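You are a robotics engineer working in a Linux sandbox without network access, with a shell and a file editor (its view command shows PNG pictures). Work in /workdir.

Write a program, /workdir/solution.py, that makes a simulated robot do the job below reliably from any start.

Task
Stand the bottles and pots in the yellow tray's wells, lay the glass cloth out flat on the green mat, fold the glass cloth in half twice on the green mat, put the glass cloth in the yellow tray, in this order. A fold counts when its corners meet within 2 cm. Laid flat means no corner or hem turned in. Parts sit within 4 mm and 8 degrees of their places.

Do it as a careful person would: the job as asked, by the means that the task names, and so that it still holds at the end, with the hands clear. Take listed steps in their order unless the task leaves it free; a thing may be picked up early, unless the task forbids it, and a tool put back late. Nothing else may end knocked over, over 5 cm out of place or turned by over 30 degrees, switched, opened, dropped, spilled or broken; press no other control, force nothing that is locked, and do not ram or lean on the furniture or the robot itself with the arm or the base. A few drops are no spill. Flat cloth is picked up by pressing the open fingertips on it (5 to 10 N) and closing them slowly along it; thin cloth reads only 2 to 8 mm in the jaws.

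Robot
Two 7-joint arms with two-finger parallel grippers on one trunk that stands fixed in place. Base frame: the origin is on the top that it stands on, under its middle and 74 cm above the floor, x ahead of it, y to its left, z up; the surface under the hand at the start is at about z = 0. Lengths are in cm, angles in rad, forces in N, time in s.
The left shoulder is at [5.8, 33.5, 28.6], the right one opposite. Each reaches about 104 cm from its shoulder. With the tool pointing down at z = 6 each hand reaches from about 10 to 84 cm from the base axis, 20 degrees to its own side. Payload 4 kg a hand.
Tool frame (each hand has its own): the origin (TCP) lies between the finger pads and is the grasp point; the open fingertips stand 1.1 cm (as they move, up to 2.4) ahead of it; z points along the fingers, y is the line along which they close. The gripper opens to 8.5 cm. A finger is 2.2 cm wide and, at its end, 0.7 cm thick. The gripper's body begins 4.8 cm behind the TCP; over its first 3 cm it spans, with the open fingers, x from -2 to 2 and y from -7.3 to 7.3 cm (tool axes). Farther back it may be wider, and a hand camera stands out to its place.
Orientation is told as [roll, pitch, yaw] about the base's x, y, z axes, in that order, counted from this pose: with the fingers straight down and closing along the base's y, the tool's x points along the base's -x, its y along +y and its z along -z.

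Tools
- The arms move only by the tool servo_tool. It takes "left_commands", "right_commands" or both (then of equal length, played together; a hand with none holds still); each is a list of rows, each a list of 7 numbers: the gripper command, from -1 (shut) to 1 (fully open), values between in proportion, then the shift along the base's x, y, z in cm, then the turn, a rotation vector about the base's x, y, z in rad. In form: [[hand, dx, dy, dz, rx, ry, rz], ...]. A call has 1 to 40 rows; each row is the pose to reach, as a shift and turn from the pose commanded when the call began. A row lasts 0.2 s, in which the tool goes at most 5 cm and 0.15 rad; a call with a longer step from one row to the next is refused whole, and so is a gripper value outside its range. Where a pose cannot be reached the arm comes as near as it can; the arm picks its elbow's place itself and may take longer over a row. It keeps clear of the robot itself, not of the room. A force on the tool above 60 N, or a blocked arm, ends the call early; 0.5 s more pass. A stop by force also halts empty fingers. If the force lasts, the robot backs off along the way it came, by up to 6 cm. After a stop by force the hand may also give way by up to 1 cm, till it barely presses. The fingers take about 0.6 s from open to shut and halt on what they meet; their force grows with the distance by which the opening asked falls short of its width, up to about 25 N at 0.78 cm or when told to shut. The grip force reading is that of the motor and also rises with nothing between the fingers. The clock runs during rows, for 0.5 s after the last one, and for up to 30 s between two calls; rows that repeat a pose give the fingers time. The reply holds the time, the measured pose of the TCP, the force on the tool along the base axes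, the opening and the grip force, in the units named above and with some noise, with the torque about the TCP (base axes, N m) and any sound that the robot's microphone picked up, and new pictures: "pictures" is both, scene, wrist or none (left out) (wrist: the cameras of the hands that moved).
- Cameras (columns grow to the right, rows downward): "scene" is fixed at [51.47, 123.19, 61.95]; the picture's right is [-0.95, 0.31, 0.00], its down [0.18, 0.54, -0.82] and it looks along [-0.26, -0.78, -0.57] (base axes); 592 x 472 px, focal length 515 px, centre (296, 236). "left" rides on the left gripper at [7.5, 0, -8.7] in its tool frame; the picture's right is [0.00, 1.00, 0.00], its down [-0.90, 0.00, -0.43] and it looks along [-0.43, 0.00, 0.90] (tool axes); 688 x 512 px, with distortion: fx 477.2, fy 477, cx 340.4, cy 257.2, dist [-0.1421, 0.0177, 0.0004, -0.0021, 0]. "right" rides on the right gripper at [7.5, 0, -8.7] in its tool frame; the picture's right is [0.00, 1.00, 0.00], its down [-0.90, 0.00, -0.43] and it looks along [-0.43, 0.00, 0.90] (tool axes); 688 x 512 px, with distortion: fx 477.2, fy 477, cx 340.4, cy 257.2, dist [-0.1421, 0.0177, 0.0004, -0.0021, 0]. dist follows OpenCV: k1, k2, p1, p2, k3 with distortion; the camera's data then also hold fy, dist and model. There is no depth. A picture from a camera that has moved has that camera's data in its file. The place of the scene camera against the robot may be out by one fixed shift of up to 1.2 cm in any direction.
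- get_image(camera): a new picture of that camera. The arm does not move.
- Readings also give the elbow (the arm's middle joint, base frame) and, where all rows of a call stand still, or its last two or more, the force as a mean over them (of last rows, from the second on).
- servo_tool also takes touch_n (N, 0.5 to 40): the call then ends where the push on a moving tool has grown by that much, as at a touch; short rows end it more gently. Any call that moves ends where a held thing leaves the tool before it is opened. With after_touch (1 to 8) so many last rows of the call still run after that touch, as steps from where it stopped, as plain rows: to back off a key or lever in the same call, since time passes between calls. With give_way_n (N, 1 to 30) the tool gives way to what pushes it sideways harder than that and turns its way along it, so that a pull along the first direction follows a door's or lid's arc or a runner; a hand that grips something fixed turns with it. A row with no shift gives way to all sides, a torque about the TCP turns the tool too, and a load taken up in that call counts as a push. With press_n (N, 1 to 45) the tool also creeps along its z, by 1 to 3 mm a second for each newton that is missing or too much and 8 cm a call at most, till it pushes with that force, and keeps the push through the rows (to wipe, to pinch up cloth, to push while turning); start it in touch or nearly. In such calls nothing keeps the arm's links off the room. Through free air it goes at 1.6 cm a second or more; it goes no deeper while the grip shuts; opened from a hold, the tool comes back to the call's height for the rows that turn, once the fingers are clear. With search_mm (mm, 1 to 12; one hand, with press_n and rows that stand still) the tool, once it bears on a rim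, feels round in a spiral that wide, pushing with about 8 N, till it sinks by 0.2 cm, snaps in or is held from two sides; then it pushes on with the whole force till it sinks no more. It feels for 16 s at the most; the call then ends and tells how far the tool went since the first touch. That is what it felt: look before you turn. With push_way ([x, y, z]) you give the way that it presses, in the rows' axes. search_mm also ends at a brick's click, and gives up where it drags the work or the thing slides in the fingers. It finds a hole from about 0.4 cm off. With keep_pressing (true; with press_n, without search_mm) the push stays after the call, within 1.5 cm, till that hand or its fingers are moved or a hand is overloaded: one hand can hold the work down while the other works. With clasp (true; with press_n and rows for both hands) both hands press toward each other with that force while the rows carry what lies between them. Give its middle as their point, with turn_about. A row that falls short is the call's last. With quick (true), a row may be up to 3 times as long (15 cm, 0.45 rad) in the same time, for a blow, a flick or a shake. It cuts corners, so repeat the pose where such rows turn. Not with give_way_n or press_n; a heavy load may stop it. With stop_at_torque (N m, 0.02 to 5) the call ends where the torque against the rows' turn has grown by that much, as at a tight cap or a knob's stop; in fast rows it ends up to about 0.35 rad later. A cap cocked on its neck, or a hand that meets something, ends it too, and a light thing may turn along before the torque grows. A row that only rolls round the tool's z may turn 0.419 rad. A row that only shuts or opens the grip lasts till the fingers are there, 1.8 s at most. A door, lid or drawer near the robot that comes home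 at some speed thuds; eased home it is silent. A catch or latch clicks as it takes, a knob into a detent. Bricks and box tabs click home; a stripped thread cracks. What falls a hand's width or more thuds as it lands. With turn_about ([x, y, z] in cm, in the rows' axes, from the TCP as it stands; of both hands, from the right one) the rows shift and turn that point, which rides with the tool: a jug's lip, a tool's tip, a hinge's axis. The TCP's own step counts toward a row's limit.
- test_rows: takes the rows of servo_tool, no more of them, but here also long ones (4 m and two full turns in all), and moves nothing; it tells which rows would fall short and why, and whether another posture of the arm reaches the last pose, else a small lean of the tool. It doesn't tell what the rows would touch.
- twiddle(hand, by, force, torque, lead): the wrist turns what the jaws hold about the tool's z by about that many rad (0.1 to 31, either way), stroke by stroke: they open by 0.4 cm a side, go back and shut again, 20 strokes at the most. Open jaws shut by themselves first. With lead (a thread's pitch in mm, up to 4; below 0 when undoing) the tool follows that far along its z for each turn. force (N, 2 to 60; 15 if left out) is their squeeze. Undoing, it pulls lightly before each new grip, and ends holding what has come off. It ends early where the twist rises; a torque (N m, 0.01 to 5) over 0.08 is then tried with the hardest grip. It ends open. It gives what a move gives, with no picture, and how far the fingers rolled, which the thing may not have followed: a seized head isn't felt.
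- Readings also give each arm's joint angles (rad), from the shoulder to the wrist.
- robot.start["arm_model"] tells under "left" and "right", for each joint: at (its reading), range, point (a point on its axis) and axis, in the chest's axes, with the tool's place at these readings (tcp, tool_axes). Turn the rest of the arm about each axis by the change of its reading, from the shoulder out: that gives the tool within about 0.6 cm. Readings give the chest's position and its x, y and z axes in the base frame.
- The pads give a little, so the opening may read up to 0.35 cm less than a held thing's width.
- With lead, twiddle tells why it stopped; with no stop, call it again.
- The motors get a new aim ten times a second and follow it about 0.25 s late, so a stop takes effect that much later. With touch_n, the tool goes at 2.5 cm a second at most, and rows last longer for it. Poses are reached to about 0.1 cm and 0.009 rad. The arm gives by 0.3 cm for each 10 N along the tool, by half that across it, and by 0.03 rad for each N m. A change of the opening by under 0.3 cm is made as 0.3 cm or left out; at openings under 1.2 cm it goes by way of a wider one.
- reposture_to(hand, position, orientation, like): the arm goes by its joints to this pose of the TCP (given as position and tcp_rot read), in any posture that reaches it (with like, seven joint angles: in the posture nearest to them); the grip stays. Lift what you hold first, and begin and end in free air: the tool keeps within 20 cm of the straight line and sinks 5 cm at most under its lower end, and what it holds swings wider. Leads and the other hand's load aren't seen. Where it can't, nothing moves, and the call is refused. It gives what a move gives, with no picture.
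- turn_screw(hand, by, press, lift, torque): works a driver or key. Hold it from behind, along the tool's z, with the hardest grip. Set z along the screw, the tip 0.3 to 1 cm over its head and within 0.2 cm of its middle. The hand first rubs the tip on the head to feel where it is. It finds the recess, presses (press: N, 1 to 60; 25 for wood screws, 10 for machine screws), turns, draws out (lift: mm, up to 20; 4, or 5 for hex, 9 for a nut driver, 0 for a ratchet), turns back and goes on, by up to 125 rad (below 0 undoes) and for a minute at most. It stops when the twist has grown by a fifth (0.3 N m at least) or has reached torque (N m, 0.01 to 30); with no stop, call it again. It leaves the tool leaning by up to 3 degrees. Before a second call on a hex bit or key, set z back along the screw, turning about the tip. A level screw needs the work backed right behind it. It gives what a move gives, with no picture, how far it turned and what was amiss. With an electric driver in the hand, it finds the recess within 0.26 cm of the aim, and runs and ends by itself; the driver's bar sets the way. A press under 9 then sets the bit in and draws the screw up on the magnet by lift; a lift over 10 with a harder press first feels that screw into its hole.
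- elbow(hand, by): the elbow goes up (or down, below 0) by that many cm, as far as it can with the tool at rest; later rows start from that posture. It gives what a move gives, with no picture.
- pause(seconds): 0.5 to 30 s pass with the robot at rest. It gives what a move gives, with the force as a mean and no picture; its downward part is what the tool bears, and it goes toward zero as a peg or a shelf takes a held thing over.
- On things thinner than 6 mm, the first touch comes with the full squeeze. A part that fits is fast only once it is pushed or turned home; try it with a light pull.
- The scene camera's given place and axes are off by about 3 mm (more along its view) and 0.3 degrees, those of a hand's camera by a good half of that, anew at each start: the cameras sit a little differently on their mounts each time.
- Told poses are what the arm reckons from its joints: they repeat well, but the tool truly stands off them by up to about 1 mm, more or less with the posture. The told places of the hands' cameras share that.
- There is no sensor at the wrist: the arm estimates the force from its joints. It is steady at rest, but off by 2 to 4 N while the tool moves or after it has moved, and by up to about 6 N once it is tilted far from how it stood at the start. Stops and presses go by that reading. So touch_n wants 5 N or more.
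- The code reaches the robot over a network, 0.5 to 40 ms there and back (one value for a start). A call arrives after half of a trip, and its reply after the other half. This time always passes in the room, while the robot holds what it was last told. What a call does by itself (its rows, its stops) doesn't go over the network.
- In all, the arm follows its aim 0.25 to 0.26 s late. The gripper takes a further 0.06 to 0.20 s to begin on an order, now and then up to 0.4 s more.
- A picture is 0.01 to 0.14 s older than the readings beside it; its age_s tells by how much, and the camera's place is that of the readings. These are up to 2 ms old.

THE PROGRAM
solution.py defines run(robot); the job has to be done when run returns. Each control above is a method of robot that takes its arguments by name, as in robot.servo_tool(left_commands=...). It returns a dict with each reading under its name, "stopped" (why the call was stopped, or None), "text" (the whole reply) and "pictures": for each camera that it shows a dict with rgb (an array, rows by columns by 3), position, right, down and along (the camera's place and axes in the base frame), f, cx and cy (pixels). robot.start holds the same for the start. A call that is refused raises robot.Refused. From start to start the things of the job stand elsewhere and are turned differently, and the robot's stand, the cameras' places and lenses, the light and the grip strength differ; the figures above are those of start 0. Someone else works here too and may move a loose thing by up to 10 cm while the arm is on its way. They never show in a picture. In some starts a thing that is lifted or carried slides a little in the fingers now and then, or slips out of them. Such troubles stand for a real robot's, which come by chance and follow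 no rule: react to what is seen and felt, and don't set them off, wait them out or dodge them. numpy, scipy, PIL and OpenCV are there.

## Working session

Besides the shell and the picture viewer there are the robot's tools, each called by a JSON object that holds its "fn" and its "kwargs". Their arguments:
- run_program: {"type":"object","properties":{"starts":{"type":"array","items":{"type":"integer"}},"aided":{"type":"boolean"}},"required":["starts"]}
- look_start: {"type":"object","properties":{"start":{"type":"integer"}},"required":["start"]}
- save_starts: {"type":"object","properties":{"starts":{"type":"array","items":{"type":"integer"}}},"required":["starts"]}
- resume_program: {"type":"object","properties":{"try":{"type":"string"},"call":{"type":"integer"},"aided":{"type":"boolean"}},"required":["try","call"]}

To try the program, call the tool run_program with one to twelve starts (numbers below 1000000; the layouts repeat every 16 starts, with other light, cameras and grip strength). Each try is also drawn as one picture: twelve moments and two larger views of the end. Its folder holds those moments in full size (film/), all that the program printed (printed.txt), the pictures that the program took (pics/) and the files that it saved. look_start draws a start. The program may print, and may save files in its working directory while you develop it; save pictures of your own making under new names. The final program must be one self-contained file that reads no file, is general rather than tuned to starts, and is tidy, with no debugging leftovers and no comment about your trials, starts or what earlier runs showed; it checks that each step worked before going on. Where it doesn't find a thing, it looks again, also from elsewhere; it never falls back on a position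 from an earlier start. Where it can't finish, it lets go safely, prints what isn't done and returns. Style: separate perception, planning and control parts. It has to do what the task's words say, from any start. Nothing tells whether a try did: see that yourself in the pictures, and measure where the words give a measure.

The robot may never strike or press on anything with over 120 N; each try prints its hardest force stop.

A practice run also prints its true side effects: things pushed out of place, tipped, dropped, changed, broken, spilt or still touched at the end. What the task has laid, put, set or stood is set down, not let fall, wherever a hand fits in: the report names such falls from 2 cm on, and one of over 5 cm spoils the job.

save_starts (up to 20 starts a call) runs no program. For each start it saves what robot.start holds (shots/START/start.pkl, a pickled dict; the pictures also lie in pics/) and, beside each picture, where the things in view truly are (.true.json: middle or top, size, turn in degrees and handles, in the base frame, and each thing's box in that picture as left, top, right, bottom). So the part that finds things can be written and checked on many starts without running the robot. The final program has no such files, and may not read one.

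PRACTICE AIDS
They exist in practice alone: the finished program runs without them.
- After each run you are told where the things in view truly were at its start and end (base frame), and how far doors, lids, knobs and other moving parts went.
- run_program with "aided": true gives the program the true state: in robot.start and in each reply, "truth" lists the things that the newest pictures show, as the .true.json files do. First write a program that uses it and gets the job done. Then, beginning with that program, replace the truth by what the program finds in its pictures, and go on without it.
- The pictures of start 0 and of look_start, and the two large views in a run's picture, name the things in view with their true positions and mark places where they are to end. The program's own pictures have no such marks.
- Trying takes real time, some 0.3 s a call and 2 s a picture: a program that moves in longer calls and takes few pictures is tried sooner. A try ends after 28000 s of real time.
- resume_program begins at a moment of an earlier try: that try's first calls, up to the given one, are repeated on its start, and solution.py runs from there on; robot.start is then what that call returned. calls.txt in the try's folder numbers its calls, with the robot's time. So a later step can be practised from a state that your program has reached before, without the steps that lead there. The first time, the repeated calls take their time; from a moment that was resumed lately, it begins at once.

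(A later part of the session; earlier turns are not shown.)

{"fn": "run_program", "kwargs": {"starts": [59,60,61,62,63,64,65,66,67,68,69,70], "aided": true}}

```text
start 59: the program ran to its end; ended at 1175 s after 548 calls; force stops 0; side effects: none; picture: runs/071_start59/film.png
truly, at the start (base frame, cm): resin bottle middle [2.2, 13.0, 4.1], turned 144.0 degrees; hardener bottle middle [2.0, 65.3, 3.3], turned 77.0 degrees; pigment pot middle [17.8, -5.2, 2.1], turned -151.0 degrees; gel coat pot middle [8.0, 75.4, 2.4], turned 80.0 degrees; glass cloth middle [29.2, 3.0, 1.8], its own corners [[29.3, -3.6, 0.1], [24.1, 11.2, 0.1], [23.5, 7.6, 1.8], [38.2, -7.5, 0.1]], 25% lying open; green mat top [23.5, 43.0, 0.3], turned -90.0 degrees; yellow tray top [32.1, 77.5, 0.4], turned -90.0 degrees; shackle pack middle [28.5, -15.0, 0.8], turned 5.0 degrees; yellow tray middle [28.5, 77.5, 1.2], turned 90.0 degrees
truly, at the end (base frame, cm): resin bottle middle [18.4, 69.2, 4.5], turned 71.0 degrees; hardener bottle middle [18.3, 74.2, 3.7], turned 18.0 degrees; pigment pot middle [18.2, 78.7, 2.5], turned 0.0 degrees; gel coat pot middle [18.1, 84.4, 2.8], turned 65.0 degrees; glass cloth middle [32.5, 77.2, 0.8], its own corners [[25.5, 69.2, 0.9], [25.4, 69.5, 0.5], [25.7, 69.3, 0.5], [25.5, 69.2, 0.6]], 26% lying open; green mat top [23.5, 43.0, 0.3], turned -90.0 degrees; yellow tray top [32.6, 77.3, 0.4], turned -89.0 degrees; yellow tray middle [29.0, 77.2, 1.2], turned 91.0 degrees; brown mailer front wall middle [40.5, -46.0, 0.2], turned to 0.0 degrees (shut 90.0, open 0.0); brown mailer middle [32.0, -46.0, 0.2], turned 90.0 degrees; brown mailer right front ear middle [40.4, -34.6, 0.2], turned to -0.0 degrees (shut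 90.0, open 0.0); brown mailer left front ear middle [40.4, -57.4, 0.2], turned to -0.0 degrees (shut 90.0, open 0.0); brown mailer right outer wall middle [32.0, -33.5, 0.2], turned to -0.0 degrees (shut 90.0, open 0.0); brown mailer back wall middle [23.4, -46.0, 0.2], turned to -0.0 degrees (shut 90.0, open 0.0); brown mailer left outer wall middle [32.0, -58.5, 0.2], turned to -0.0 degrees (shut 90.0, open 0.0); brown mailer right wall top middle [32.0, -30.0, 0.2], turned to 0.0 degrees (shut 90.0, open 0.0)
truly, parts that move: brown mailer right front ear turns from 90 (shut) to 0 (open) degrees: -0 at the start, -0 to -0 on the way, -0 at the end; brown mailer right inner wall turns from 90 (shut) to 0 (open) degrees: 0 at the start, 0 to 0 on the way, 0 at the end; brown mailer right wall top turns from 90 (shut) to 0 (open) degrees: 0 at the start, 0 to 0 on the way, 0 at the end; brown mailer right outer wall turns from 90 (shut) to 0 (open) degrees: -0 at the start, -0 to -0 on the way, -0 at the end; brown mailer right back ear turns from 90 (shut) to 0 (open) degrees: 0 at the start, 0 to 0 on the way, 0 at the end; brown mailer back wall turns from 90 (shut) to 0 (open) degrees: -0 at the start, -0 to -0 on the way, -0 at the end; brown mailer lid turns from 90 (shut) to 0 (open) degrees: -0 at the start, -0 to -0 on the way, -0 at the end; brown mailer right lid wing turns from 90 (shut) to 0 (open) degrees: 0 at the start, 0 to 0 on the way, 0 at the end

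start 60: the program ran to its end; ended at 867 s after 419 calls; force stops 0; side effects: none; picture: runs/071_start60/film.png
truly, at the start (base frame, cm): resin bottle middle [16.7, 8.4, 4.1], turned 112.0 degrees; hardener bottle middle [10.3, 73.5, 3.3], turned -110.0 degrees; pigment pot middle [9.0, 11.5, 2.1], turned 106.0 degrees; gel coat pot middle [2.8, 74.5, 2.4], turned -83.0 degrees; glass cloth middle [31.7, 8.0, 1.9], its own corners [[23.5, 3.8, 0.2], [27.6, 13.9, 2.0], [26.4, 14.2, 1.0], [42.6, -0.2, 0.1]], 29% lying open; green mat top [23.5, 43.0, 0.3], turned -90.0 degrees; yellow tray top [32.1, 77.5, 0.4], turned -90.0 degrees; yellow tray middle [28.5, 77.5, 1.2], turned 90.0 degrees; shackle pack middle [28.5, -15.0, 0.8], turned 5.0 degrees
truly, at the end (base frame, cm): resin bottle middle [17.7, 70.3, 4.5], turned -114.0 degrees; hardener bottle middle [17.8, 75.2, 3.7], turned -50.0 degrees; pigment pot middle [17.8, 79.7, 2.5], turned -155.0 degrees; gel coat pot middle [18.0, 85.5, 2.8], turned 4.0 degrees; glass cloth middle [31.7, 78.1, 0.8], its own corners [[23.9, 71.4, 0.5], [23.8, 71.2, 0.5], [24.0, 70.6, 0.5], [24.2, 71.2, 0.7]], 26% lying open; green mat top [23.5, 43.0, 0.3], turned -90.0 degrees; yellow tray top [32.2, 77.8, 0.4], turned -91.0 degrees; yellow tray middle [28.6, 77.8, 1.2], turned 89.0 degrees; brown mailer front wall middle [40.5, -46.0, 0.2], turned to 0.0 degrees (shut 90.0, open 0.0); brown mailer middle [32.0, -46.0, 0.2], turned 90.0 degrees; brown mailer right front ear middle [40.4, -34.6, 0.2], turned to -0.0 degrees (shut 90.0, open 0.0); brown mailer left front ear middle [40.4, -57.4, 0.2], turned to -0.0 degrees (shut 90.0, open 0.0); brown mailer right outer wall middle [32.0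, -33.5, 0.2], turned to -0.0 degrees (shut 90.0, open 0.0); brown mailer back wall middle [23.4, -46.0, 0.2], turned to -0.0 degrees (shut 90.0, open 0.0); brown mailer left outer wall middle [32.0, -58.5, 0.2], turned to -0.0 degrees (shut 90.0, open 0.0); brown mailer right wall top middle [32.0, -30.0, 0.2], turned to 0.0 degrees (shut 90.0, open 0.0)
truly, parts that move: brown mailer right front ear turns from 90 (shut) to 0 (open) degrees: -0 at the start, -0 to -0 on the way, -0 at the end; brown mailer right inner wall turns from 90 (shut) to 0 (open) degrees: 0 at the start, 0 to 0 on the way, 0 at the end; brown mailer right wall top turns from 90 (shut) to 0 (open) degrees: 0 at the start, 0 to 0 on the way, 0 at the end; brown mailer right outer wall turns from 90 (shut) to 0 (open) degrees: -0 at the start, -0 to -0 on the way, -0 at the end; brown mailer front wall turns from 90 (shut) to 0 (open) degrees: 0 at the start, 0 to 0 on the way, 0 at the end; brown mailer right back ear turns from 90 (shut) to 0 (open) degrees: 0 at the start, 0 to 0 on the way, 0 at the end; brown mailer back wall turns from 90 (shut) to 0 (open) degrees: -0 at the start, -0 to -0 on the way, -0 at the end; brown mailer lid turns from 90 (shut) to 0 (open) degrees: -0 at the start, -0 to -0 on the way, -0 at the end

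start 61: the program ran to its end; ended at 1237 s after 584 calls; force stops 0; side effects: none; picture: runs/071_start61/film.png
truly, at the start (base frame, cm): resin bottle middle [13.1, 1.8, 4.1], turned 10.0 degrees; hardener bottle middle [-1.5, 76.4, 3.3], turned 62.0 degrees; pigment pot middle [5.7, 10.4, 2.1], turned -71.0 degrees; gel coat pot middle [6.6, 83.9, 2.4], turned -43.0 degrees; glass cloth middle [33.6, 8.7, 2.0], its own corners [[31.4, 5.5, 1.4], [30.2, 15.8, 0.1], [27.4, 11.5, 3.3], [43.5, -0.2, 0.2]], 23% lying open; green mat top [23.5, 43.0, 0.3], turned -90.0 degrees; yellow tray top [32.1, 77.5, 0.4], turned -90.0 degrees; shackle pack middle [28.5, -15.0, 0.8], turned 5.0 degrees
truly, at the end (base frame, cm): resin bottle middle [18.1, 69.7, 4.5], turned 161.0 degrees; hardener bottle middle [18.1, 74.7, 3.7], turned 32.0 degrees; pigment pot middle [18.1, 79.1, 2.5], turned -2.0 degrees; gel coat pot middle [18.1, 84.9, 2.8], turned -57.0 degrees; glass cloth middle [32.5, 77.4, 0.8], its own corners [[25.6, 69.8, 0.9], [25.4, 69.7, 0.5], [25.3, 69.9, 0.5], [26.0, 69.0, 0.5]], 26% lying open; green mat top [23.5, 43.0, 0.3], turned -90.0 degrees; yellow tray top [32.4, 77.6, 0.4], turned -90.0 degrees; yellow tray middle [28.8, 77.6, 1.2], turned 90.0 degrees; brown mailer front wall middle [40.5, -46.0, 0.2], turned to 0.0 degrees (shut 90.0, open 0.0); brown mailer middle [32.0, -46.0, 0.2], turned 90.0 degrees; brown mailer right front ear middle [40.4, -34.6, 0.2], turned to -0.0 degrees (shut 90.0, open 0.0); brown mailer left front ear middle [40.4, -57.4, 0.2], turned to -0.0 degrees (shut 90.0, open 0.0); brown mailer right outer wall middle [32.0, -33.5, 0.2], turned to -0.0 degrees (shut 90.0, open 0.0); brown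 mailer back wall middle [23.4, -46.0, 0.2], turned to -0.0 degrees (shut 90.0, open 0.0); brown mailer left outer wall middle [32.0, -58.5, 0.2], turned to -0.0 degrees (shut 90.0, open 0.0); brown mailer right wall top middle [32.0, -30.0, 0.2], turned to 0.0 degrees (shut 90.0, open 0.0)
truly, parts that move: brown mailer right outer wall turns from 90 (shut) to 0 (open) degrees: -0 at the start, -0 to -0 on the way, -0 at the end; brown mailer right wall top turns from 90 (shut) to 0 (open) degrees: 0 at the start, 0 to 0 on the way, 0 at the end; brown mailer right back ear turns from 90 (shut) to 0 (open) degrees: 0 at the start, 0 to 0 on the way, 0 at the end; brown mailer right inner wall turns from 90 (shut) to 0 (open) degrees: 0 at the start, 0 to 0 on the way, 0 at the end; brown mailer lid turns from 90 (shut) to 0 (open) degrees: -0 at the start, -0 to -0 on the way, -0 at the end; brown mailer right lid wing turns from 90 (shut) to 0 (open) degrees: 0 at the start, 0 to 0 on the way, 0 at the end; brown mailer tuck flap turns from 90 (shut) to 0 (open) degrees: -0 at the start, -0 to -0 on the way, -0 at the end; brown mailer front wall turns from 90 (shut) to 0 (open) degrees: 0 at the start, 0 to 0 on the way, 0 at the end

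start 62: the program ran to its end; ended at 1011 s after 479 calls; force stops 0; side effects: none; picture: runs/071_start62/film.png
truly, at the start (base frame, cm): resin bottle middle [13.0, 12.8, 4.1], turned 62.0 degrees; hardener bottle middle [0.9, 73.7, 3.3], turned -7.0 degrees; pigment pot middle [20.1, 7.9, 2.1], turned 178.0 degrees; gel coat pot middle [8.0, 71.8, 2.4], turned 155.0 degrees; glass cloth middle [32.5, 8.6, 1.7], its own corners [[25.0, 3.6, 0.3], [28.4, 15.6, 0.1], [25.8, 19.6, 1.8], [45.9, 2.6, 0.2]], 33% lying open; green mat top [23.5, 43.0, 0.3], turned -90.0 degrees; yellow tray top [32.1, 77.5, 0.4], turned -90.0 degrees; shackle pack middle [28.5, -15.0, 0.8], turned 5.0 degrees; brown mailer right inner wall middle [32.0, -26.6, 0.2], turned to 0.0 degrees (shut 90.0, open 0.0); brown mailer right wall top middle [32.0, -30.0, 0.2], turned to 0.0 degrees (shut 90.0, open 0.0); yellow tray middle [28.5, 77.5, 1.2], turned 90.0 degrees; brown mailer right outer wall middle [32.0, -33.5, 0.2], turned to -0.0 degrees (shut 90.0, open 0.0); brown mailer right front ear middle [40.4, -34.6, 0.2], turned to -0.0 degrees (shut 90.0, open 0.0)
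truly, at the end (base frame, cm): resin bottle middle [17.6, 70.1, 4.5], turned -148.0 degrees; hardener bottle middle [17.7, 74.9, 3.7], turned 52.0 degrees; pigment pot middle [17.8, 79.4, 2.5], turned -48.0 degrees; gel coat pot middle [17.9, 85.3, 2.8], turned 108.0 degrees; glass cloth middle [31.7, 77.8, 0.8], its own corners [[24.2, 70.1, 1.3], [24.0, 70.8, 0.5], [24.1, 70.7, 0.5], [24.4, 70.0, 0.5]], 27% lying open; green mat top [23.5, 43.0, 0.3], turned -90.0 degrees; yellow tray top [32.1, 77.5, 0.4], turned -91.0 degrees; yellow tray middle [28.5, 77.6, 1.2], turned 89.0 degrees; brown mailer front wall middle [40.5, -46.0, 0.2], turned to 0.0 degrees (shut 90.0, open 0.0); brown mailer middle [32.0, -46.0, 0.2], turned 90.0 degrees; brown mailer right front ear middle [40.4, -34.6, 0.2], turned to -0.0 degrees (shut 90.0, open 0.0); brown mailer left front ear middle [40.4, -57.4, 0.2], turned to -0.0 degrees (shut 90.0, open 0.0); brown mailer right outer wall middle [32.0, -33.5, 0.2], turned to -0.0 degrees (shut 90.0, open 0.0); brown mailer back wall middle [23.4, -46.0, 0.2], turned to -0.0 degrees (shut 90.0, open 0.0); brown mailer left outer wall middle [32.0, -58.5, 0.2], turned to -0.0 degrees (shut 90.0, open 0.0); brown mailer right wall top middle [32.0, -30.0, 0.2], turned to 0.0 degrees (shut 90.0, open 0.0)
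truly, parts that move: brown mailer right inner wall turns from 90 (shut) to 0 (open) degrees: 0 at the start, 0 to 0 on the way, 0 at the end; brown mailer right wall top turns from 90 (shut) to 0 (open) degrees: 0 at the start, 0 to 0 on the way, 0 at the end; brown mailer right outer wall turns from 90 (shut) to 0 (open) degrees: -0 at the start, -0 to -0 on the way, -0 at the end; brown mailer right front ear turns from 90 (shut) to 0 (open) degrees: -0 at the start, -0 to -0 on the way, -0 at the end; brown mailer front wall turns from 90 (shut) to 0 (open) degrees: 0 at the start, 0 to 0 on the way, 0 at the end; brown mailer left front ear turns from 90 (shut) to 0 (open) degrees: -0 at the start, -0 to -0 on the way, -0 at the end; brown mailer back wall turns from 90 (shut) to 0 (open) degrees: -0 at the start, -0 to -0 on the way, -0 at the end; brown mailer left outer wall turns from 90 (shut) to 0 (open) degrees: -0 at the start, -0 to -0 on the way, -0 at the end

start 63: the program ran to its end; ended at 1409 s after 681 calls; force stops 0; side effects: none; picture: runs/071_start63/film.png
truly, at the start (base frame, cm): resin bottle middle [18.2, 7.1, 4.1], turned 148.0 degrees; hardener bottle middle [9.0, 68.1, 3.3], turned -128.0 degrees; gel coat pot middle [0.6, 81.5, 2.4], turned -64.0 degrees; glass cloth middle [32.5, 8.6, 1.7], its own corners [[25.0, 3.6, 0.3], [28.4, 15.6, 0.1], [25.8, 19.6, 1.8], [45.9, 2.6, 0.2]], 33% lying open; green mat top [23.5, 43.0, 0.3], turned -90.0 degrees; yellow tray top [32.1, 77.5, 0.4], turned -90.0 degrees; shackle pack middle [28.5, -15.0, 0.8], turned 5.0 degrees
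truly, at the end (base frame, cm): resin bottle middle [17.7, 70.1, 4.5], turned -79.0 degrees; hardener bottle middle [17.8, 75.0, 3.7], turned -115.0 degrees; pigment pot middle [18.0, 79.5, 2.5], turned 135.0 degrees; gel coat pot middle [18.3, 85.3, 2.8], turned -95.0 degrees; glass cloth middle [32.2, 77.5, 0.8], its own corners [[24.2, 70.5, 0.7], [24.8, 70.2, 0.5], [24.9, 70.0, 0.6], [24.2, 70.5, 0.6]], 26% lying open; green mat top [23.5, 43.0, 0.3], turned -90.0 degrees; yellow tray top [32.3, 77.4, 0.4], turned -92.0 degrees; yellow tray middle [28.7, 77.5, 1.2], turned 88.0 degrees; brown mailer front wall middle [40.5, -46.0, 0.2], turned to 0.0 degrees (shut 90.0, open 0.0); brown mailer middle [32.0, -46.0, 0.2], turned 90.0 degrees; brown mailer right front ear middle [40.4, -34.6, 0.2], turned to -0.0 degrees (shut 90.0, open 0.0); brown mailer left front ear middle [40.4, -57.4, 0.2], turned to -0.0 degrees (shut 90.0, open 0.0); brown mailer right outer wall middle [32.0, -33.5, 0.2], turned to -0.0 degrees (shut 90.0, open 0.0); brown mailer back wall middle [23.4, -46.0, 0.2], turned to -0.0 degrees (shut 90.0, open 0.0); brown mailer left outer wall middle [32.0, -58.5, 0.2], turned to -0.0 degrees (shut 90.0, open 0.0); brown mailer right wall top middle [32.0, -30.0, 0.2], turned to 0.0 degrees (shut 90.0, open 0.0)
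truly, parts that move: brown mailer right front ear turns from 90 (shut) to 0 (open) degrees: -0 at the start, -0 to -0 on the way, -0 at the end; brown mailer right inner wall turns from 90 (shut) to 0 (open) degrees: 0 at the start, 0 to 0 on the way, 0 at the end; brown mailer right wall top turns from 90 (shut) to 0 (open) degrees: 0 at the start, 0 to 0 on the way, 0 at the end; brown mailer right outer wall turns from 90 (shut) to 0 (open) degrees: -0 at the start, -0 to -0 on the way, -0 at the end; brown mailer front wall turns from 90 (shut) to 0 (open) degrees: 0 at the start, 0 to 0 on the way, 0 at the end; brown mailer right back ear turns from 90 (shut) to 0 (open) degrees: 0 at the start, 0 to 0 on the way, 0 at the end; brown mailer left front ear turns from 90 (shut) to 0 (open) degrees: -0 at the start, -0 to -0 on the way, -0 at the end; brown mailer back wall turns from 90 (shut) to 0 (open) degrees: -0 at the start, -0 to -0 on the way, -0 at the end

start 64: the program ran to its end; ended at 765 s after 310 calls; force stops 0; side effects: none; picture: runs/071_start64/film.png
truly, at the start (base frame, cm): resin bottle middle [4.3, 13.6, 4.1], turned 131.0 degrees; hardener bottle middle [0.7, 56.9, 3.3], turned 13.0 degrees; pigment pot middle [11.6, 15.8, 2.1], turned -127.0 degrees; gel coat pot middle [5.5, 73.2, 2.4], turned -13.0 degrees; glass cloth middle [31.0, 5.8, 2.0], its own corners [[25.6, 0.7, 0.9], [28.2, 13.8, 0.1], [24.0, 10.5, 3.4], [41.3, -0.9, 0.1]], 27% lying open; green mat top [23.5, 43.0, 0.3], turned -90.0 degrees; yellow tray top [32.1, 77.5, 0.4], turned -90.0 degrees; shackle pack middle [28.5, -15.0, 0.8], turned 5.0 degrees; brown mailer right inner wall middle [32.0, -26.6, 0.2], turned to 0.0 degrees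 (shut 90.0, open 0.0)
truly, at the end (base frame, cm): resin bottle middle [17.8, 69.6, 4.5], turned -139.0 degrees; hardener bottle middle [18.1, 74.5, 3.7], turned 73.0 degrees; pigment pot middle [18.2, 79.0, 2.5], turned -22.0 degrees; gel coat pot middle [19.1, 84.6, 3.8], turned -45.0 degrees; glass cloth middle [31.0, 5.8, 2.0], its own corners [[25.6, 0.7, 0.9], [28.2, 13.8, 0.1], [24.0, 10.5, 3.4], [41.3, -0.9, 0.1]], 27% lying open; green mat top [23.5, 43.0, 0.3], turned -90.0 degrees; yellow tray top [32.5, 76.7, 0.4], turned -93.0 degrees; brown mailer front wall middle [40.5, -46.0, 0.2], turned to 0.0 degrees (shut 90.0, open 0.0); brown mailer middle [32.0, -46.0, 0.2], turned 90.0 degrees; brown mailer right front ear middle [40.4, -34.6, 0.2], turned to -0.0 degrees (shut 90.0, open 0.0); brown mailer left front ear middle [40.4, -57.4, 0.2], turned to -0.0 degrees (shut 90.0, open 0.0); brown mailer right outer wall middle [32.0, -33.5, 0.2], turned to -0.0 degrees (shut 90.0, open 0.0); brown mailer back wall middle [23.4, -46.0, 0.2], turned to -0.0 degrees (shut 90.0, open 0.0); brown mailer left outer wall middle [32.0, -58.5, 0.2], turned to -0.0 degrees (shut 90.0, open 0.0); brown mailer right wall top middle [32.0, -30.0, 0.2], turned to 0.0 degrees (shut 90.0, open 0.0); brown mailer right back ear middle [23.6, -34.6, 0.2], turned to 0.0 degrees (shut 90.0, open 0.0)
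truly, parts that move: brown mailer right inner wall turns from 90 (shut) to 0 (open) degrees: 0 at the start, 0 to 0 on the way, 0 at the end; brown mailer right back ear turns from 90 (shut) to 0 (open) degrees: 0 at the start, 0 to 0 on the way, 0 at the end; brown mailer back wall turns from 90 (shut) to 0 (open) degrees: -0 at the start, -0 to -0 on the way, -0 at the end; brown mailer left back ear turns from 90 (shut) to 0 (open) degrees: 0 at the start, 0 to 0 on the way, 0 at the end; brown mailer lid turns from 90 (shut) to 0 (open) degrees: -0 at the start, -0 to -0 on the way, -0 at the end; brown mailer right lid wing turns from 90 (shut) to 0 (open) degrees: 0 at the start, 0 to 0 on the way, 0 at the end; brown mailer left lid wing turns from 90 (shut) to 0 (open) degrees: 0 at the start, 0 to 0 on the way, 0 at the end; brown mailer tuck flap turns from 90 (shut) to 0 (open) degrees: -0 at the start, -0 to -0 on the way, -0 at the end

start 65: the program ran to its end; ended at 1074 s after 482 calls; force stops 1, the hardest at 60 N; side effects: none; picture: runs/071_start65/film.png
truly, at the start (base frame, cm): resin bottle middle [14.8, 6.8, 4.1], turned -178.0 degrees; hardener bottle middle [5.7, 73.2, 3.3], turned -74.0 degrees; pigment pot middle [15.4, 0.3, 2.1], turned -79.0 degrees; gel coat pot middle [3.6, 65.6, 2.4], turned -173.0 degrees; glass cloth middle [33.6, 1.9, 2.0], its own corners [[30.5, -3.0, 1.8], [30.4, 8.2, 1.0], [27.1, 5.4, 2.8], [44.3, -7.6, 0.2]], 25% lying open; green mat top [23.5, 38.0, 0.3], turned -90.0 degrees; yellow tray top [32.1, 72.5, 0.4], turned -90.0 degrees; shackle pack middle [28.5, -20.0, 0.8], turned 5.0 degrees; yellow tray middle [28.5, 72.5, 1.2], turned 90.0 degrees
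truly, at the end (base frame, cm): resin bottle middle [17.2, 65.3, 4.5], turned -30.0 degrees; hardener bottle middle [17.4, 70.2, 3.7], turned -91.0 degrees; pigment pot middle [17.6, 74.7, 2.5], turned 65.0 degrees; gel coat pot middle [17.8, 80.4, 2.8], turned -119.0 degrees; glass cloth middle [31.7, 72.6, 0.8], its own corners [[23.9, 65.3, 0.7], [24.4, 65.0, 1.1], [24.1, 65.5, 1.0], [24.0, 65.5, 0.5]], 27% lying open; green mat top [23.5, 38.0, 0.3], turned -90.0 degrees; yellow tray top [31.9, 72.4, 0.4], turned -92.0 degrees; yellow tray middle [28.3, 72.6, 1.2], turned 88.0 degrees; brown mailer right front ear middle [40.4, -39.6, 0.2], turned to -0.0 degrees (shut 90.0, open 0.0); brown mailer front wall middle [40.5, -51.0, 0.2], turned to 0.0 degrees (shut 90.0, open 0.0); brown mailer middle [32.0, -51.0, 0.2], turned 90.0 degrees; brown mailer right outer wall middle [32.0, -38.5, 0.2], turned to -0.0 degrees (shut 90.0, open 0.0); brown mailer right wall top middle [32.0, -35.0, 0.2], turned to 0.0 degrees (shut 90.0, open 0.0); brown mailer right inner wall middle [32.0, -31.6, 0.2], turned to 0.0 degrees (shut 90.0, open 0.0); brown mailer right back ear middle [23.6, -39.6, 0.2], turned to 0.0 degrees (shut 90.0, open 0.0); brown mailer back wall middle [23.4, -51.0, 0.2], turned to -0.0 degrees (shut 90.0, open 0.0)
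truly, parts that move: brown mailer right inner wall turns from 90 (shut) to 0 (open) degrees: 0 at the start, 0 to 0 on the way, 0 at the end; brown mailer right front ear turns from 90 (shut) to 0 (open) degrees: -0 at the start, -0 to -0 on the way, -0 at the end; brown mailer right outer wall turns from 90 (shut) to 0 (open) degrees: -0 at the start, -0 to -0 on the way, -0 at the end; brown mailer right back ear turns from 90 (shut) to 0 (open) degrees: 0 at the start, 0 to 0 on the way, 0 at the end; brown mailer back wall turns from 90 (shut) to 0 (open) degrees: -0 at the start, -0 to -0 on the way, -0 at the end; brown mailer right lid wing turns from 90 (shut) to 0 (open) degrees: 0 at the start, 0 to 0 on the way, 0 at the end; brown mailer lid turns from 90 (shut) to 0 (open) degrees: -0 at the start, -0 to -0 on the way, -0 at the end; brown mailer right wall top turns from 90 (shut) to 0 (open) degrees: 0 at the start, 0 to 0 on the way, 0 at the end

start 66: the program ran to its end; ended at 1120 s after 510 calls; force stops 0; side effects: none; picture: runs/071_start66/film.png
truly, at the start (base frame, cm): resin bottle middle [13.8, 9.3, 4.1], turned -88.0 degrees; hardener bottle middle [3.1, 69.5, 3.3], turned -111.0 degrees; pigment pot middle [7.8, 8.1, 2.1], turned -157.0 degrees; gel coat pot middle [1.6, 77.3, 2.4], turned -120.0 degrees; glass cloth middle [27.0, 3.9, 1.7], its own corners [[19.3, 1.9, 2.7], [23.3, 13.7, 0.3], [24.7, 9.7, 1.8], [35.5, -8.6, 0.1]], 29% lying open; green mat top [23.5, 43.0, 0.3], turned -90.0 degrees; yellow tray top [32.1, 77.5, 0.4], turned -90.0 degrees; shackle pack middle [28.5, -15.0, 0.8], turned 5.0 degrees; brown mailer right inner wall middle [32.0, -26.6, 0.2], turned to 0.0 degrees (shut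 90.0, open 0.0); brown mailer right wall top middle [32.0, -30.0, 0.2], turned to 0.0 degrees (shut 90.0, open 0.0)
truly, at the end (base frame, cm): resin bottle middle [18.0, 69.9, 4.5], turned -2.0 degrees; hardener bottle middle [18.0, 74.8, 3.7], turned -126.0 degrees; pigment pot middle [18.1, 79.2, 2.5], turned -27.0 degrees; gel coat pot middle [18.1, 85.1, 2.8], turned -136.0 degrees; glass cloth middle [32.2, 77.5, 0.8], its own corners [[24.9, 70.0, 0.6], [25.0, 70.1, 0.5], [24.7, 70.2, 0.7], [25.1, 69.9, 0.6]], 26% lying open; green mat top [23.5, 43.0, 0.3], turned -90.0 degrees; yellow tray top [32.4, 77.5, 0.4], turned -90.0 degrees; yellow tray middle [28.8, 77.6, 1.2], turned 90.0 degrees; brown mailer front wall middle [40.5, -46.0, 0.2], turned to 0.0 degrees (shut 90.0, open 0.0); brown mailer middle [32.0, -46.0, 0.2], turned 90.0 degrees; brown mailer right front ear middle [40.4, -34.6, 0.2], turned to -0.0 degrees (shut 90.0, open 0.0); brown mailer left front ear middle [40.4, -57.4, 0.2], turned to -0.0 degrees (shut 90.0, open 0.0); brown mailer right outer wall middle [32.0, -33.5, 0.2], turned to -0.0 degrees (shut 90.0, open 0.0); brown mailer back wall middle [23.4, -46.0, 0.2], turned to -0.0 degrees (shut 90.0, open 0.0); brown mailer left outer wall middle [32.0, -58.5, 0.2], turned to -0.0 degrees (shut 90.0, open 0.0); brown mailer right wall top middle [32.0, -30.0, 0.2], turned to 0.0 degrees (shut 90.0, open 0.0)
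truly, parts that move: brown mailer right inner wall turns from 90 (shut) to 0 (open) degrees: 0 at the start, 0 to 0 on the way, 0 at the end; brown mailer right wall top turns from 90 (shut) to 0 (open) degrees: 0 at the start, 0 to 0 on the way, 0 at the end; brown mailer right front ear turns from 90 (shut) to 0 (open) degrees: -0 at the start, -0 to -0 on the way, -0 at the end; brown mailer right outer wall turns from 90 (shut) to 0 (open) degrees: -0 at the start, -0 to -0 on the way, -0 at the end; brown mailer front wall turns from 90 (shut) to 0 (open) degrees: 0 at the start, 0 to 0 on the way, 0 at the end; brown mailer right back ear turns from 90 (shut) to 0 (open) degrees: 0 at the start, 0 to 0 on the way, 0 at the end; brown mailer back wall turns from 90 (shut) to 0 (open) degrees: -0 at the start, -0 to -0 on the way, -0 at the end; brown mailer left front ear turns from 90 (shut) to 0 (open) degrees: -0 at the start, -0 to -0 on the way, -0 at the end

start 67: the program ran to its end; ended at 2248 s after 1043 calls; force stops 0; side effects: none; picture: runs/071_start67/film.png
truly, at the start (base frame, cm): resin bottle middle [8.4, 17.4, 4.1], turned 27.0 degrees; hardener bottle middle [8.4, 80.3, 3.3], turned -158.0 degrees; pigment pot middle [7.2, 8.8, 2.1], turned -90.0 degrees; gel coat pot middle [6.5, 71.9, 2.4], turned 96.0 degrees; glass cloth middle [32.7, 0.9, 1.8], its own corners [[25.9, -3.9, 0.1], [28.5, 6.7, 1.3], [24.4, 4.8, 2.7], [43.7, -3.9, 0.1]], 29% lying open; green mat top [23.5, 43.0, 0.3], turned -90.0 degrees; yellow tray top [32.1, 77.5, 0.4], turned -90.0 degrees; shackle pack middle [28.5, -15.0, 0.8], turned 5.0 degrees; yellow tray middle [28.5, 77.5, 1.2], turned 90.0 degrees; brown mailer right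 inner wall middle [32.0, -26.6, 0.2], turned to 0.0 degrees (shut 90.0, open 0.0); brown mailer right wall top middle [32.0, -30.0, 0.2], turned to 0.0 degrees (shut 90.0, open 0.0)
truly, at the end (base frame, cm): resin bottle middle [18.2, 69.4, 4.5], turned 177.0 degrees; hardener bottle middle [18.3, 74.3, 3.7], turned -173.0 degrees; pigment pot middle [18.2, 78.8, 2.5], turned -16.0 degrees; gel coat pot middle [18.2, 84.6, 2.8], turned 82.0 degrees; glass cloth middle [32.1, 77.3, 0.8], its own corners [[25.1, 70.0, 0.6], [24.8, 69.8, 0.5], [24.4, 70.1, 1.1], [24.7, 69.7, 1.1]], 24% lying open; green mat top [23.5, 43.0, 0.3], turned -90.0 degrees; yellow tray top [32.6, 77.3, 0.4], turned -90.0 degrees; yellow tray middle [29.0, 77.3, 1.2], turned 90.0 degrees; brown mailer front wall middle [40.5, -46.0, 0.2], turned to 0.0 degrees (shut 90.0, open 0.0); brown mailer middle [32.0, -46.0, 0.2], turned 90.0 degrees; brown mailer right front ear middle [40.4, -34.6, 0.2], turned to -0.0 degrees (shut 90.0, open 0.0); brown mailer left front ear middle [40.4, -57.4, 0.2], turned to -0.0 degrees (shut 90.0, open 0.0); brown mailer right outer wall middle [32.0, -33.5, 0.2], turned to -0.0 degrees (shut 90.0, open 0.0); brown mailer back wall middle [23.4, -46.0, 0.2], turned to -0.0 degrees (shut 90.0, open 0.0); brown mailer left outer wall middle [32.0, -58.5, 0.2], turned to -0.0 degrees (shut 90.0, open 0.0); brown mailer right wall top middle [32.0, -30.0, 0.2], turned to 0.0 degrees (shut 90.0, open 0.0)
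truly, parts that move: brown mailer right inner wall turns from 90 (shut) to 0 (open) degrees: 0 at the start, 0 to 0 on the way, 0 at the end; brown mailer right wall top turns from 90 (shut) to 0 (open) degrees: 0 at the start, 0 to 0 on the way, 0 at the end; brown mailer right front ear turns from 90 (shut) to 0 (open) degrees: -0 at the start, -0 to -0 on the way, -0 at the end; brown mailer right outer wall turns from 90 (shut) to 0 (open) degrees: -0 at the start, -0 to -0 on the way, -0 at the end; brown mailer front wall turns from 90 (shut) to 0 (open) degrees: 0 at the start, 0 to 0 on the way, 0 at the end; brown mailer right back ear turns from 90 (shut) to 0 (open) degrees: 0 at the start, 0 to 0 on the way, 0 at the end; brown mailer lid turns from 90 (shut) to 0 (open) degrees: -0 at the start, -0 to -0 on the way, -0 at the end; brown mailer right lid wing turns from 90 (shut) to 0 (open) degrees: 0 at the start, 0 to 0 on the way, 0 at the end

start 68: the program ran to its end; ended at 1084 s after 491 calls; force stops 0; side effects: none; picture: runs/071_start68/film.png
truly, at the start (base frame, cm): hardener bottle middle [9.9, 84.8, 3.3], turned 24.0 degrees; pigment pot middle [14.9, 17.2, 2.1], turned -111.0 degrees; gel coat pot middle [1.2, 88.1, 2.4], turned 87.0 degrees; glass cloth middle [31.0, 4.6, 1.5], its own corners [[25.4, -1.8, 1.3], [23.1, 9.2, 0.1], [27.2, 10.6, 0.8], [48.0, -1.9, 0.0]], 41% lying open; green mat top [23.5, 43.0, 0.3], turned -90.0 degrees; yellow tray top [32.1, 77.5, 0.4], turned -90.0 degrees; shackle pack middle [28.5, -15.0, 0.8], turned 5.0 degrees; brown mailer right inner wall middle [32.0, -26.6, 0.2], turned to 0.0 degrees (shut 90.0, open 0.0); yellow tray middle [28.5, 77.5, 1.2], turned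 90.0 degrees; brown mailer right front ear middle [40.4, -34.6, 0.2], turned to -0.0 degrees (shut 90.0, open 0.0)
truly, at the end (base frame, cm): resin bottle middle [17.7, 70.2, 4.5], turned 117.0 degrees; hardener bottle middle [17.9, 75.1, 3.7], turned 68.0 degrees; pigment pot middle [18.1, 79.6, 2.5], turned 22.0 degrees; gel coat pot middle [18.4, 85.4, 2.8], turned 57.0 degrees; glass cloth middle [32.2, 78.2, 0.8], its own corners [[24.5, 71.0, 0.7], [24.7, 70.7, 0.7], [24.5, 71.3, 0.7], [24.4, 71.3, 0.5]], 25% lying open; green mat top [23.5, 43.0, 0.3], turned -90.0 degrees; yellow tray top [32.4, 77.4, 0.4], turned -92.0 degrees; yellow tray middle [28.8, 77.5, 1.2], turned 88.0 degrees; brown mailer front wall middle [40.5, -46.0, 0.2], turned to 0.0 degrees (shut 90.0, open 0.0); brown mailer middle [32.0, -46.0, 0.2], turned 90.0 degrees; brown mailer right front ear middle [40.4, -34.6, 0.2], turned to -0.0 degrees (shut 90.0, open 0.0); brown mailer left front ear middle [40.4, -57.4, 0.2], turned to -0.0 degrees (shut 90.0, open 0.0); brown mailer right outer wall middle [32.0, -33.5, 0.2], turned to -0.0 degrees (shut 90.0, open 0.0); brown mailer back wall middle [23.4, -46.0, 0.2], turned to -0.0 degrees (shut 90.0, open 0.0); brown mailer left outer wall middle [32.0, -58.5, 0.2], turned to -0.0 degrees (shut 90.0, open 0.0); brown mailer right wall top middle [32.0, -30.0, 0.2], turned to 0.0 degrees (shut 90.0, open 0.0)
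truly, parts that move: brown mailer right inner wall turns from 90 (shut) to 0 (open) degrees: 0 at the start, 0 to 0 on the way, 0 at the end; brown mailer right front ear turns from 90 (shut) to 0 (open) degrees: -0 at the start, -0 to -0 on the way, -0 at the end; brown mailer front wall turns from 90 (shut) to 0 (open) degrees: 0 at the start, 0 to 0 on the way, 0 at the end; brown mailer right outer wall turns from 90 (shut) to 0 (open) degrees: -0 at the start, -0 to -0 on the way, -0 at the end; brown mailer right wall top turns from 90 (shut) to 0 (open) degrees: 0 at the start, 0 to 0 on the way, 0 at the end; brown mailer right back ear turns from 90 (shut) to 0 (open) degrees: 0 at the start, 0 to 0 on the way, 0 at the end; brown mailer lid turns from 90 (shut) to 0 (open) degrees: -0 at the start, -0 to -0 on the way, -0 at the end; brown mailer right lid wing turns from 90 (shut) to 0 (open) degrees: 0 at the start, 0 to 0 on the way, 0 at the end

start 69: the program ran to its end; ended at 954 s after 445 calls; force stops 0; side effects: none; picture: runs/071_start69/film.png
truly, at the start (base frame, cm): resin bottle middle [16.9, 12.1, 4.1], turned 111.0 degrees; hardener bottle middle [8.8, 62.7, 3.3], turned -131.0 degrees; pigment pot middle [7.8, 10.8, 2.1], turned -74.0 degrees; gel coat pot middle [6.8, 78.8, 2.4], turned 139.0 degrees; glass cloth middle [30.2, 3.5, 1.7], its own corners [[26.4, 1.2, 2.8], [26.2, 9.3, 1.5], [26.7, 8.5, 1.8], [39.9, -8.0, 0.1]], 28% lying open; green mat top [23.5, 38.0, 0.3], turned -90.0 degrees; yellow tray top [32.1, 72.5, 0.4], turned -90.0 degrees; yellow tray middle [28.5, 72.5, 1.2], turned 90.0 degrees; shackle pack middle [28.5, -20.0, 0.8], turned 5.0 degrees
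truly, at the end (base frame, cm): resin bottle middle [17.8, 64.2, 4.5], turned -115.0 degrees; hardener bottle middle [17.8, 69.1, 3.7], turned -116.0 degrees; pigment pot middle [17.8, 73.6, 2.5], turned 87.0 degrees; gel coat pot middle [17.9, 79.3, 2.8], turned 124.0 degrees; glass cloth middle [31.5, 72.1, 0.7], its own corners [[24.3, 64.7, 0.5], [24.4, 64.7, 0.6], [23.3, 64.9, 0.9], [23.6, 65.1, 1.3]], 26% lying open; green mat top [23.5, 38.0, 0.3], turned -90.0 degrees; yellow tray top [32.2, 71.9, 0.4], turned -90.0 degrees; yellow tray middle [28.6, 71.9, 1.2], turned 90.0 degrees; brown mailer right front ear middle [40.4, -39.6, 0.2], turned to -0.0 degrees (shut 90.0, open 0.0); brown mailer front wall middle [40.5, -51.0, 0.2], turned to 0.0 degrees (shut 90.0, open 0.0); brown mailer middle [32.0, -51.0, 0.2], turned 90.0 degrees; brown mailer right outer wall middle [32.0, -38.5, 0.2], turned to -0.0 degrees (shut 90.0, open 0.0); brown mailer right wall top middle [32.0, -35.0, 0.2], turned to 0.0 degrees (shut 90.0, open 0.0); brown mailer right inner wall middle [32.0, -31.6, 0.2], turned to 0.0 degrees (shut 90.0, open 0.0); brown mailer right back ear middle [23.6, -39.6, 0.2], turned to 0.0 degrees (shut 90.0, open 0.0); brown mailer back wall middle [23.4, -51.0, 0.2], turned to -0.0 degrees (shut 90.0, open 0.0)
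truly, parts that move: brown mailer right inner wall turns from 90 (shut) to 0 (open) degrees: 0 at the start, 0 to 0 on the way, 0 at the end; brown mailer right outer wall turns from 90 (shut) to 0 (open) degrees: -0 at the start, -0 to -0 on the way, -0 at the end; brown mailer right wall top turns from 90 (shut) to 0 (open) degrees: 0 at the start, 0 to 0 on the way, 0 at the end; brown mailer right back ear turns from 90 (shut) to 0 (open) degrees: 0 at the start, 0 to 0 on the way, 0 at the end; brown mailer back wall turns from 90 (shut) to 0 (open) degrees: -0 at the start, -0 to -0 on the way, -0 at the end; brown mailer right lid wing turns from 90 (shut) to 0 (open) degrees: 0 at the start, 0 to 0 on the way, 0 at the end; brown mailer lid turns from 90 (shut) to 0 (open) degrees: -0 at the start, -0 to -0 on the way, -0 at the end; brown mailer tuck flap turns from 90 (shut) to 0 (open) degrees: -0 at the start, -0 to -0 on the way, -0 at the end

start 70: the program ran to its end; ended at 1411 s after 647 calls; force stops 0; side effects: none; picture: runs/071_start70/film.png
truly, at the start (base frame, cm): hardener bottle middle [6.4, 67.8, 3.3], turned 112.0 degrees; pigment pot middle [17.8, 3.7, 2.1], turned 85.0 degrees; gel coat pot middle [1.9, 78.7, 2.4], turned -9.0 degrees; glass cloth middle [33.0, 5.2, 1.7], its own corners [[26.0, 0.7, 1.6], [27.7, 9.6, 0.1], [26.6, 16.2, 1.0], [47.1, -1.3, 0.1]], 34% lying open; green mat top [23.5, 43.0, 0.3], turned -90.0 degrees; yellow tray top [32.1, 77.5, 0.4], turned -90.0 degrees; shackle pack middle [28.5, -15.0, 0.8], turned 5.0 degrees; brown mailer right inner wall middle [32.0, -26.6, 0.2], turned to 0.0 degrees (shut 90.0, open 0.0); yellow tray middle [28.5, 77.5, 1.2], turned 90.0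 degrees; brown mailer right outer wall middle [32.0, -33.5, 0.2], turned to -0.0 degrees (shut 90.0, open 0.0)
truly, at the end (base frame, cm): resin bottle middle [17.2, 68.5, 4.5], turned -94.0 degrees; hardener bottle middle [17.3, 73.3, 3.7], turned 98.0 degrees; pigment pot middle [17.3, 77.8, 2.5], turned -124.0 degrees; gel coat pot middle [17.2, 83.6, 2.8], turned -23.0 degrees; glass cloth middle [30.9, 76.1, 0.8], its own corners [[22.7, 69.2, 0.5], [23.5, 69.3, 1.6], [23.3, 69.0, 0.7], [22.8, 69.2, 0.6]], 26% lying open; green mat top [23.5, 43.0, 0.3], turned -90.0 degrees; yellow tray top [31.6, 76.3, 0.4], turned -90.0 degrees; yellow tray middle [28.0, 76.3, 1.2], turned 90.0 degrees; brown mailer front wall middle [40.5, -46.0, 0.2], turned to 0.0 degrees (shut 90.0, open 0.0); brown mailer middle [32.0, -46.0, 0.2], turned 90.0 degrees; brown mailer right front ear middle [40.4, -34.6, 0.2], turned to -0.0 degrees (shut 90.0, open 0.0); brown mailer left front ear middle [40.4, -57.4, 0.2], turned to -0.0 degrees (shut 90.0, open 0.0); brown mailer right outer wall middle [32.0, -33.5, 0.2], turned to -0.0 degrees (shut 90.0, open 0.0); brown mailer back wall middle [23.4, -46.0, 0.2], turned to -0.0 degrees (shut 90.0, open 0.0); brown mailer left outer wall middle [32.0, -58.5, 0.2], turned to -0.0 degrees (shut 90.0, open 0.0); brown mailer right wall top middle [32.0, -30.0, 0.2], turned to 0.0 degrees (shut 90.0, open 0.0)
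truly, parts that move: brown mailer right inner wall turns from 90 (shut) to 0 (open) degrees: 0 at the start, 0 to 0 on the way, 0 at the end; brown mailer right outer wall turns from 90 (shut) to 0 (open) degrees: -0 at the start, -0 to -0 on the way, -0 at the end; brown mailer front wall turns from 90 (shut) to 0 (open) degrees: 0 at the start, 0 to 0 on the way, 0 at the end; brown mailer right front ear turns from 90 (shut) to 0 (open) degrees: -0 at the start, -0 to -0 on the way, -0 at the end; brown mailer left front ear turns from 90 (shut) to 0 (open) degrees: -0 at the start, -0 to -0 on the way, -0 at the end; brown mailer left outer wall turns from 90 (shut) to 0 (open) degrees: -0 at the start, -0 to -0 on the way, -0 at the end; brown mailer lid turns from 90 (shut) to 0 (open) degrees: -0 at the start, -0 to -0 on the way, -0 at the end; brown mailer right lid wing turns from 90 (shut) to 0 (open) degrees: 0 at the start, 0 to 0 on the way, 0 at the end
```

```bash
cd /workdir/dev; ls -l --time-style=full-iso ../runs/071_start*/log.txt | cut -c30-; python3 lg2.py '071*' | fold -w 250; cut -c1-260 ../runs/071_start64/log.txt | sed -n 5,60p
```

```text
6 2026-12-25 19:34:23.149064366 +0000 ../runs/071_start59/log.txt
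4 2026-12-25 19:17:06.325064366 +0000 ../runs/071_start60/log.txt
1 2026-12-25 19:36:33.065064366 +0000 ../runs/071_start61/log.txt
0 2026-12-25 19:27:41.833064366 +0000 ../runs/071_start62/log.txt
7 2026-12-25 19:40:49.737064366 +0000 ../runs/071_start63/log.txt
6 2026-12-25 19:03:22.909064366 +0000 ../runs/071_start64/log.txt
4 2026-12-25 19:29:26.881064366 +0000 ../runs/071_start65/log.txt
0 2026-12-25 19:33:10.725064366 +0000 ../runs/071_start66/log.txt
0 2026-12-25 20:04:14.153064366 +0000 ../runs/071_start67/log.txt
6 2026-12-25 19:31:11.649064366 +0000 ../runs/071_start68/log.txt
8 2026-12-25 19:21:58.489064366 +0000 ../runs/071_start69/log.txt
9 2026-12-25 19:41:11.209064366 +0000 ../runs/071_start70/log.txt
071_start59 !the resin bottle is no longer where it sto !posture_to [-9.41, 27.2, 67.27] [9.68, -34 !rvo_tool [-9.29, 27.28, 67.4] [9.68, -34.8 !rvo_tool [-10.9, 34.0, 67.09] [9.68, -34.8
071_start60 !the gel coat pot is no longer where it sto !a hand did not get there (stopped in row 4 !the cloth is no longer where it lay !the cloth is not in the fingers !rvo_tool [-10.69, 33.51, 67.2] [9.9, -34.7 !reposture_to it found no way there 
!the right arm found no way
071_start61 !a hand did not get there (stopped in row 8 !rvo_tool [-10.6, 33.4, 67.19] [9.98, -34.5 !reposture_to it found no way there !the right arm found no way
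071_start62 !posture_to [-9.5, 27.3, 67.3] [10.01, -34. !rvo_tool [-9.69, 27.31, 67.21] [10.01, -34 !rvo_tool [-11.42, 34.31, 66.9] [10.01, -34
071_start63 !the cloth is not in the fingers !posture_to [-9.11, 27.42, 67.5] [10.01, -3 !rvo_tool [-10.3, 33.81, 67.4] [10.01, -34. !reposture_to it found no way there !a hand did not get there (out of reach)
071_start64 !the resin bottle did not find its well !a hand did not get there (stopped in row 4 !the gel coat pot is not to be seen !the gel coat pot is not to be seen !the gel coat pot is not to be seen !the gel coat pot is not to be seen !the gel c
oat pot is not to be seen !the gel coat pot is not to be seen !the gel coat pot is not to be seen !the gel coat pot is not to be seen
071_start65 !a hand did not get there (stopped in row 8 !a hand did not get there (stopped in row 3 !a hand did not get there (stopped in row 1
071_start66 !a hand did not get there (stopped in row 3 !posture_to [-9.3, 26.99, 67.29] [9.89, -34 !rvo_tool [-10.9, 33.6, 67.11] [9.89, -34.8 !reposture_to it found no way there !a hand did not get there (out of reach)
071_start67 !the cloth is not in the fingers !rvo_tool [-9.19, 29.4, 67.7] [6.3, -33.6,  !rvo_tool [-9.3, 59.1, 57.91] [8.9, 0.41, 5 !rvo_tool [-9.31, 59.1, 57.79] [8.7, -2.92, !rvo_tool [-10.5, 48.7, 64.01] [8.7, -2.79, !rvo_tool [-10.59, 48.91, 63.
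79] [16.1, -4. !rvo_tool [-10.59, 48.91, 63.79] [17.82, -4 !posture_to [-10.59, 48.91, 63.79] [23.3, - !posture_to [-10.59, 48.91, 63.79] [9.78, - !rvo_tool [-10.59, 48.91, 63.79] [9.78, -34 !posture_to [-9.49, 27.0, 67.29] [10.0, -34 !rvo_tool [-9.4
8, 26.99, 67.21] [9.89, -34. !rvo_tool [-11.29, 33.99, 66.89] [9.99, -34
071_start68 !the gel coat pot is no longer where it sto !posture_to [-9.49, 27.3, 67.29] [9.89, -34 !rvo_tool [-9.3, 27.4, 67.4] [9.89, -34.71, !rvo_tool [-10.9, 34.17, 67.08] [9.89, -34.
071_start69 !a hand did not get there (stopped in row 2 !posture_to [-9.41, 52.62, 62.51] [9.9, -34 !rvo_tool [-9.5, 52.42, 62.49] [9.9, -34.71
071_start70 !the resin bottle did not find its well !the cloth is not in the fingers !posture_to [-9.29, 27.21, 67.3] [10.0, -34 !rvo_tool [-9.29, 27.19, 67.42] [10.0, -34. !rvo_tool [-11.2, 33.99, 66.99] [10.0, -34. !reposture_to it found no way the
re !the right arm found no way
[ 27 52/73] find_tray () -> None 
[ 27 52/88] plan_holds (left, resin bottle, [ 4.36 13.59  0.  ], [17.63 69.53  0.4 ]) -> ((2.88, -0.45), (4.45, -0.45), 7.20) 
[ 36 72/104] take (left, resin bottle, (2.88, -0.45), 7.20) -> None (4.12, array([ 4.76, 13.57,  5.62]), [([4.3, 13.6, 4.1], 0)])
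[ 42 88/121]   . servo_tool stopped in row 6 (left hand): the force on the tool changed by as much as was asked; the comman  [17.79, 70.07, 7.57] [38.02, -45.0, 29.98]
[ 43 105/148] insert TROUBLE the resin bottle did not find its well
[ 43 105/148] TROUBLE the resin bottle did not find its well; looking again
[ 46 118/161]   . servo_tool stopped in row 1 (left hand): the force on the tool changed by as much as was asked; the comman  [4.78, 13.46, 7.5] [38.02, -45.0, 29.98]
[ 48 121/163] put_back (left, resin bottle, (([ 4.73 13.47  5.57], arr), ([ 4.73 13.47  7.07], arr), ([ 5.88 13.09  7.07], arr), ([ 7.08 12.78  8.57], arr), ([ 8.31 12.54 10.07], arr), ([ 9.57 12.38 11.07], arr))) -> None (5.44, array([ 8.98, 12.42, 16.31]), [
[ 54 132/173] find_tray () -> F([28.83 76.87] -0.047) 
[ 56 139/185] find_tray () -> None 
[ 56 139/191] plan_holds (left, hardener bottle, [ 0.59 56.73  0.  ], [17.9  74.38  0.4 ]) -> ((3.36, -0.25), (4.40, -0.25), 5.60) 
[ 65 157/204] take (left, hardener bottle, (3.36, -0.25), 5.60) -> None (2.59, array([ 0.87, 56.81,  4.93]), [([0.7, 56.8, 3.3], 0)])
[ 70 165/213]   . servo_tool stopped in row 8 (left hand): the force on the tool changed by as much as was asked; the comman  [18.01, 74.64, 5.33] [38.02, -45.0, 29.98]
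[ 72 168/216] insert (hardener bottle, (4.40, -0.25)) -> None (3.84, array([18.66, 76.72, 13.98]), [([18.1, 74.5, 3.7], 0)])
[ 77 176/227] find_tray () -> None 
[ 77 176/230] plan_holds (left, pigment pot, [11.64 15.84  0.  ], [18.11 78.88  0.4 ]) -> ((2.57, -0.25), (4.40, -0.25), 6.40) 
[ 86 190/246] take (left, pigment pot, (2.57, -0.25), 6.40) -> None (3.36, array([11.85, 15.75,  4.89]), [([11.6, 15.8, 2.1], 0)])
[ 94 208/275] insert (pigment pot, (4.40, -0.25)) -> None (4.6, array([18.81, 80.79, 11.46]), [([18.3, 79.0, 2.5], 0)])
[ 98 214/283] find_tray () -> None 
[ 98 214/285] plan_holds (left, gel coat pot, [ 5.44 73.09  0.  ], [18.38 84.67  0.4 ]) -> ((4.67, 0.00), (4.40, 0.00), 8.20) 
[108 230/302] take (left, gel coat pot, (4.67, 0.00), 8.20) -> None (5.08, array([ 5.51, 73.06,  4.64]), [([5.6, 73.2, 2.4], 0)])
[112 235/309]   . servo_tool stopped in row 4 (left hand): the held thing left the tool; the commanded pose is now the measu stopped in row 4 (left hand): the held thing left the tool; the commanded pose is now the measured one [18.47, 84.72, 8.8] [38.02, -44.
[112 235/309] insert TROUBLE a hand did not get there (stopped in row 4 (left hand): the held thing left the tool; the commanded pose is now the measured one)
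[112 235/309] TROUBLE a hand did not get there (stopped in row 4 (left hand): the held thing left the tool; the commanded pose is now the measured one); looking again
[119 244/319] find_tray () -> F([28.85 76.88] -0.045) 
[123 256/333] find_tray () -> None 
[123 256/340] plan_holds (left, resin bottle, [ 4.34 13.49  0.  ], [17.7  69.47  0.4 ]) -> ((2.83, -0.45), (4.41, -0.45), 7.20) 
[132 274/364] take (left, resin bottle, (2.83, -0.45), 7.20) -> None (4.15, array([ 4.79, 13.4 ,  5.61]), [([4.3, 13.5, 4.1], 0)])
[138 289/399]   . servo_tool stopped in row 8 (left hand): the force on the tool changed by as much as was asked; the comman  [17.86, 69.96, 6.01] [38.02, -45.0, 29.98]
[140 292/403] insert (resin bottle, (4.41, -0.45)) -> None (5.44, array([19.06, 74.  , 14.9 ]), [([17.8, 69.6, 4.5], 0)])
[146 302/421] find_tray () -> None 
[148 305/428] find_tray () -> None 
[150 309/436] find_tray () -> None 
[152 313/444] find_tray () -> None 
[155 320/457] find_tray () -> None 
[157 326/470] find_tray () -> None 
[159 331/478] find_tray () -> F([28.83 76.83] -0.044) 
[161 335/487] find_tray () -> F([28.83 76.86] -0.044) 
[163 339/496] find_tray () -> F([28.83 76.87] -0.046) 
[163 339/497] TROUBLE the gel coat pot is not to be seen; looking again
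[167 351/513] find_tray () -> None 
[169 354/520] find_tray () -> None 
[171 358/528] find_tray () -> None 
[173 362/537] find_tray () -> None 
[176 369/549] find_tray () -> F([28.85 76.9 ] -0.046) 
[178 375/560] find_tray () -> None 
[180 379/567] find_tray () -> F([28.84 76.84] -0.044) 
[182 383/574] find_tray () -> F([28.82 76.85] -0.042) 
[184 387/583] find_tray () -> F([28.81 76.88] -0.046) 
[184 387/583] TROUBLE the gel coat pot is not to be seen; looking again
[188 398/604] find_tray () -> None 
[190 401/610] find_tray () -> None 
[192 405/618] find_tray () -> None 
[194 409/625] find_tray () -> None 
[197 416/640] find_tray () -> None 
[199 422/651] find_tray () -> None 
```

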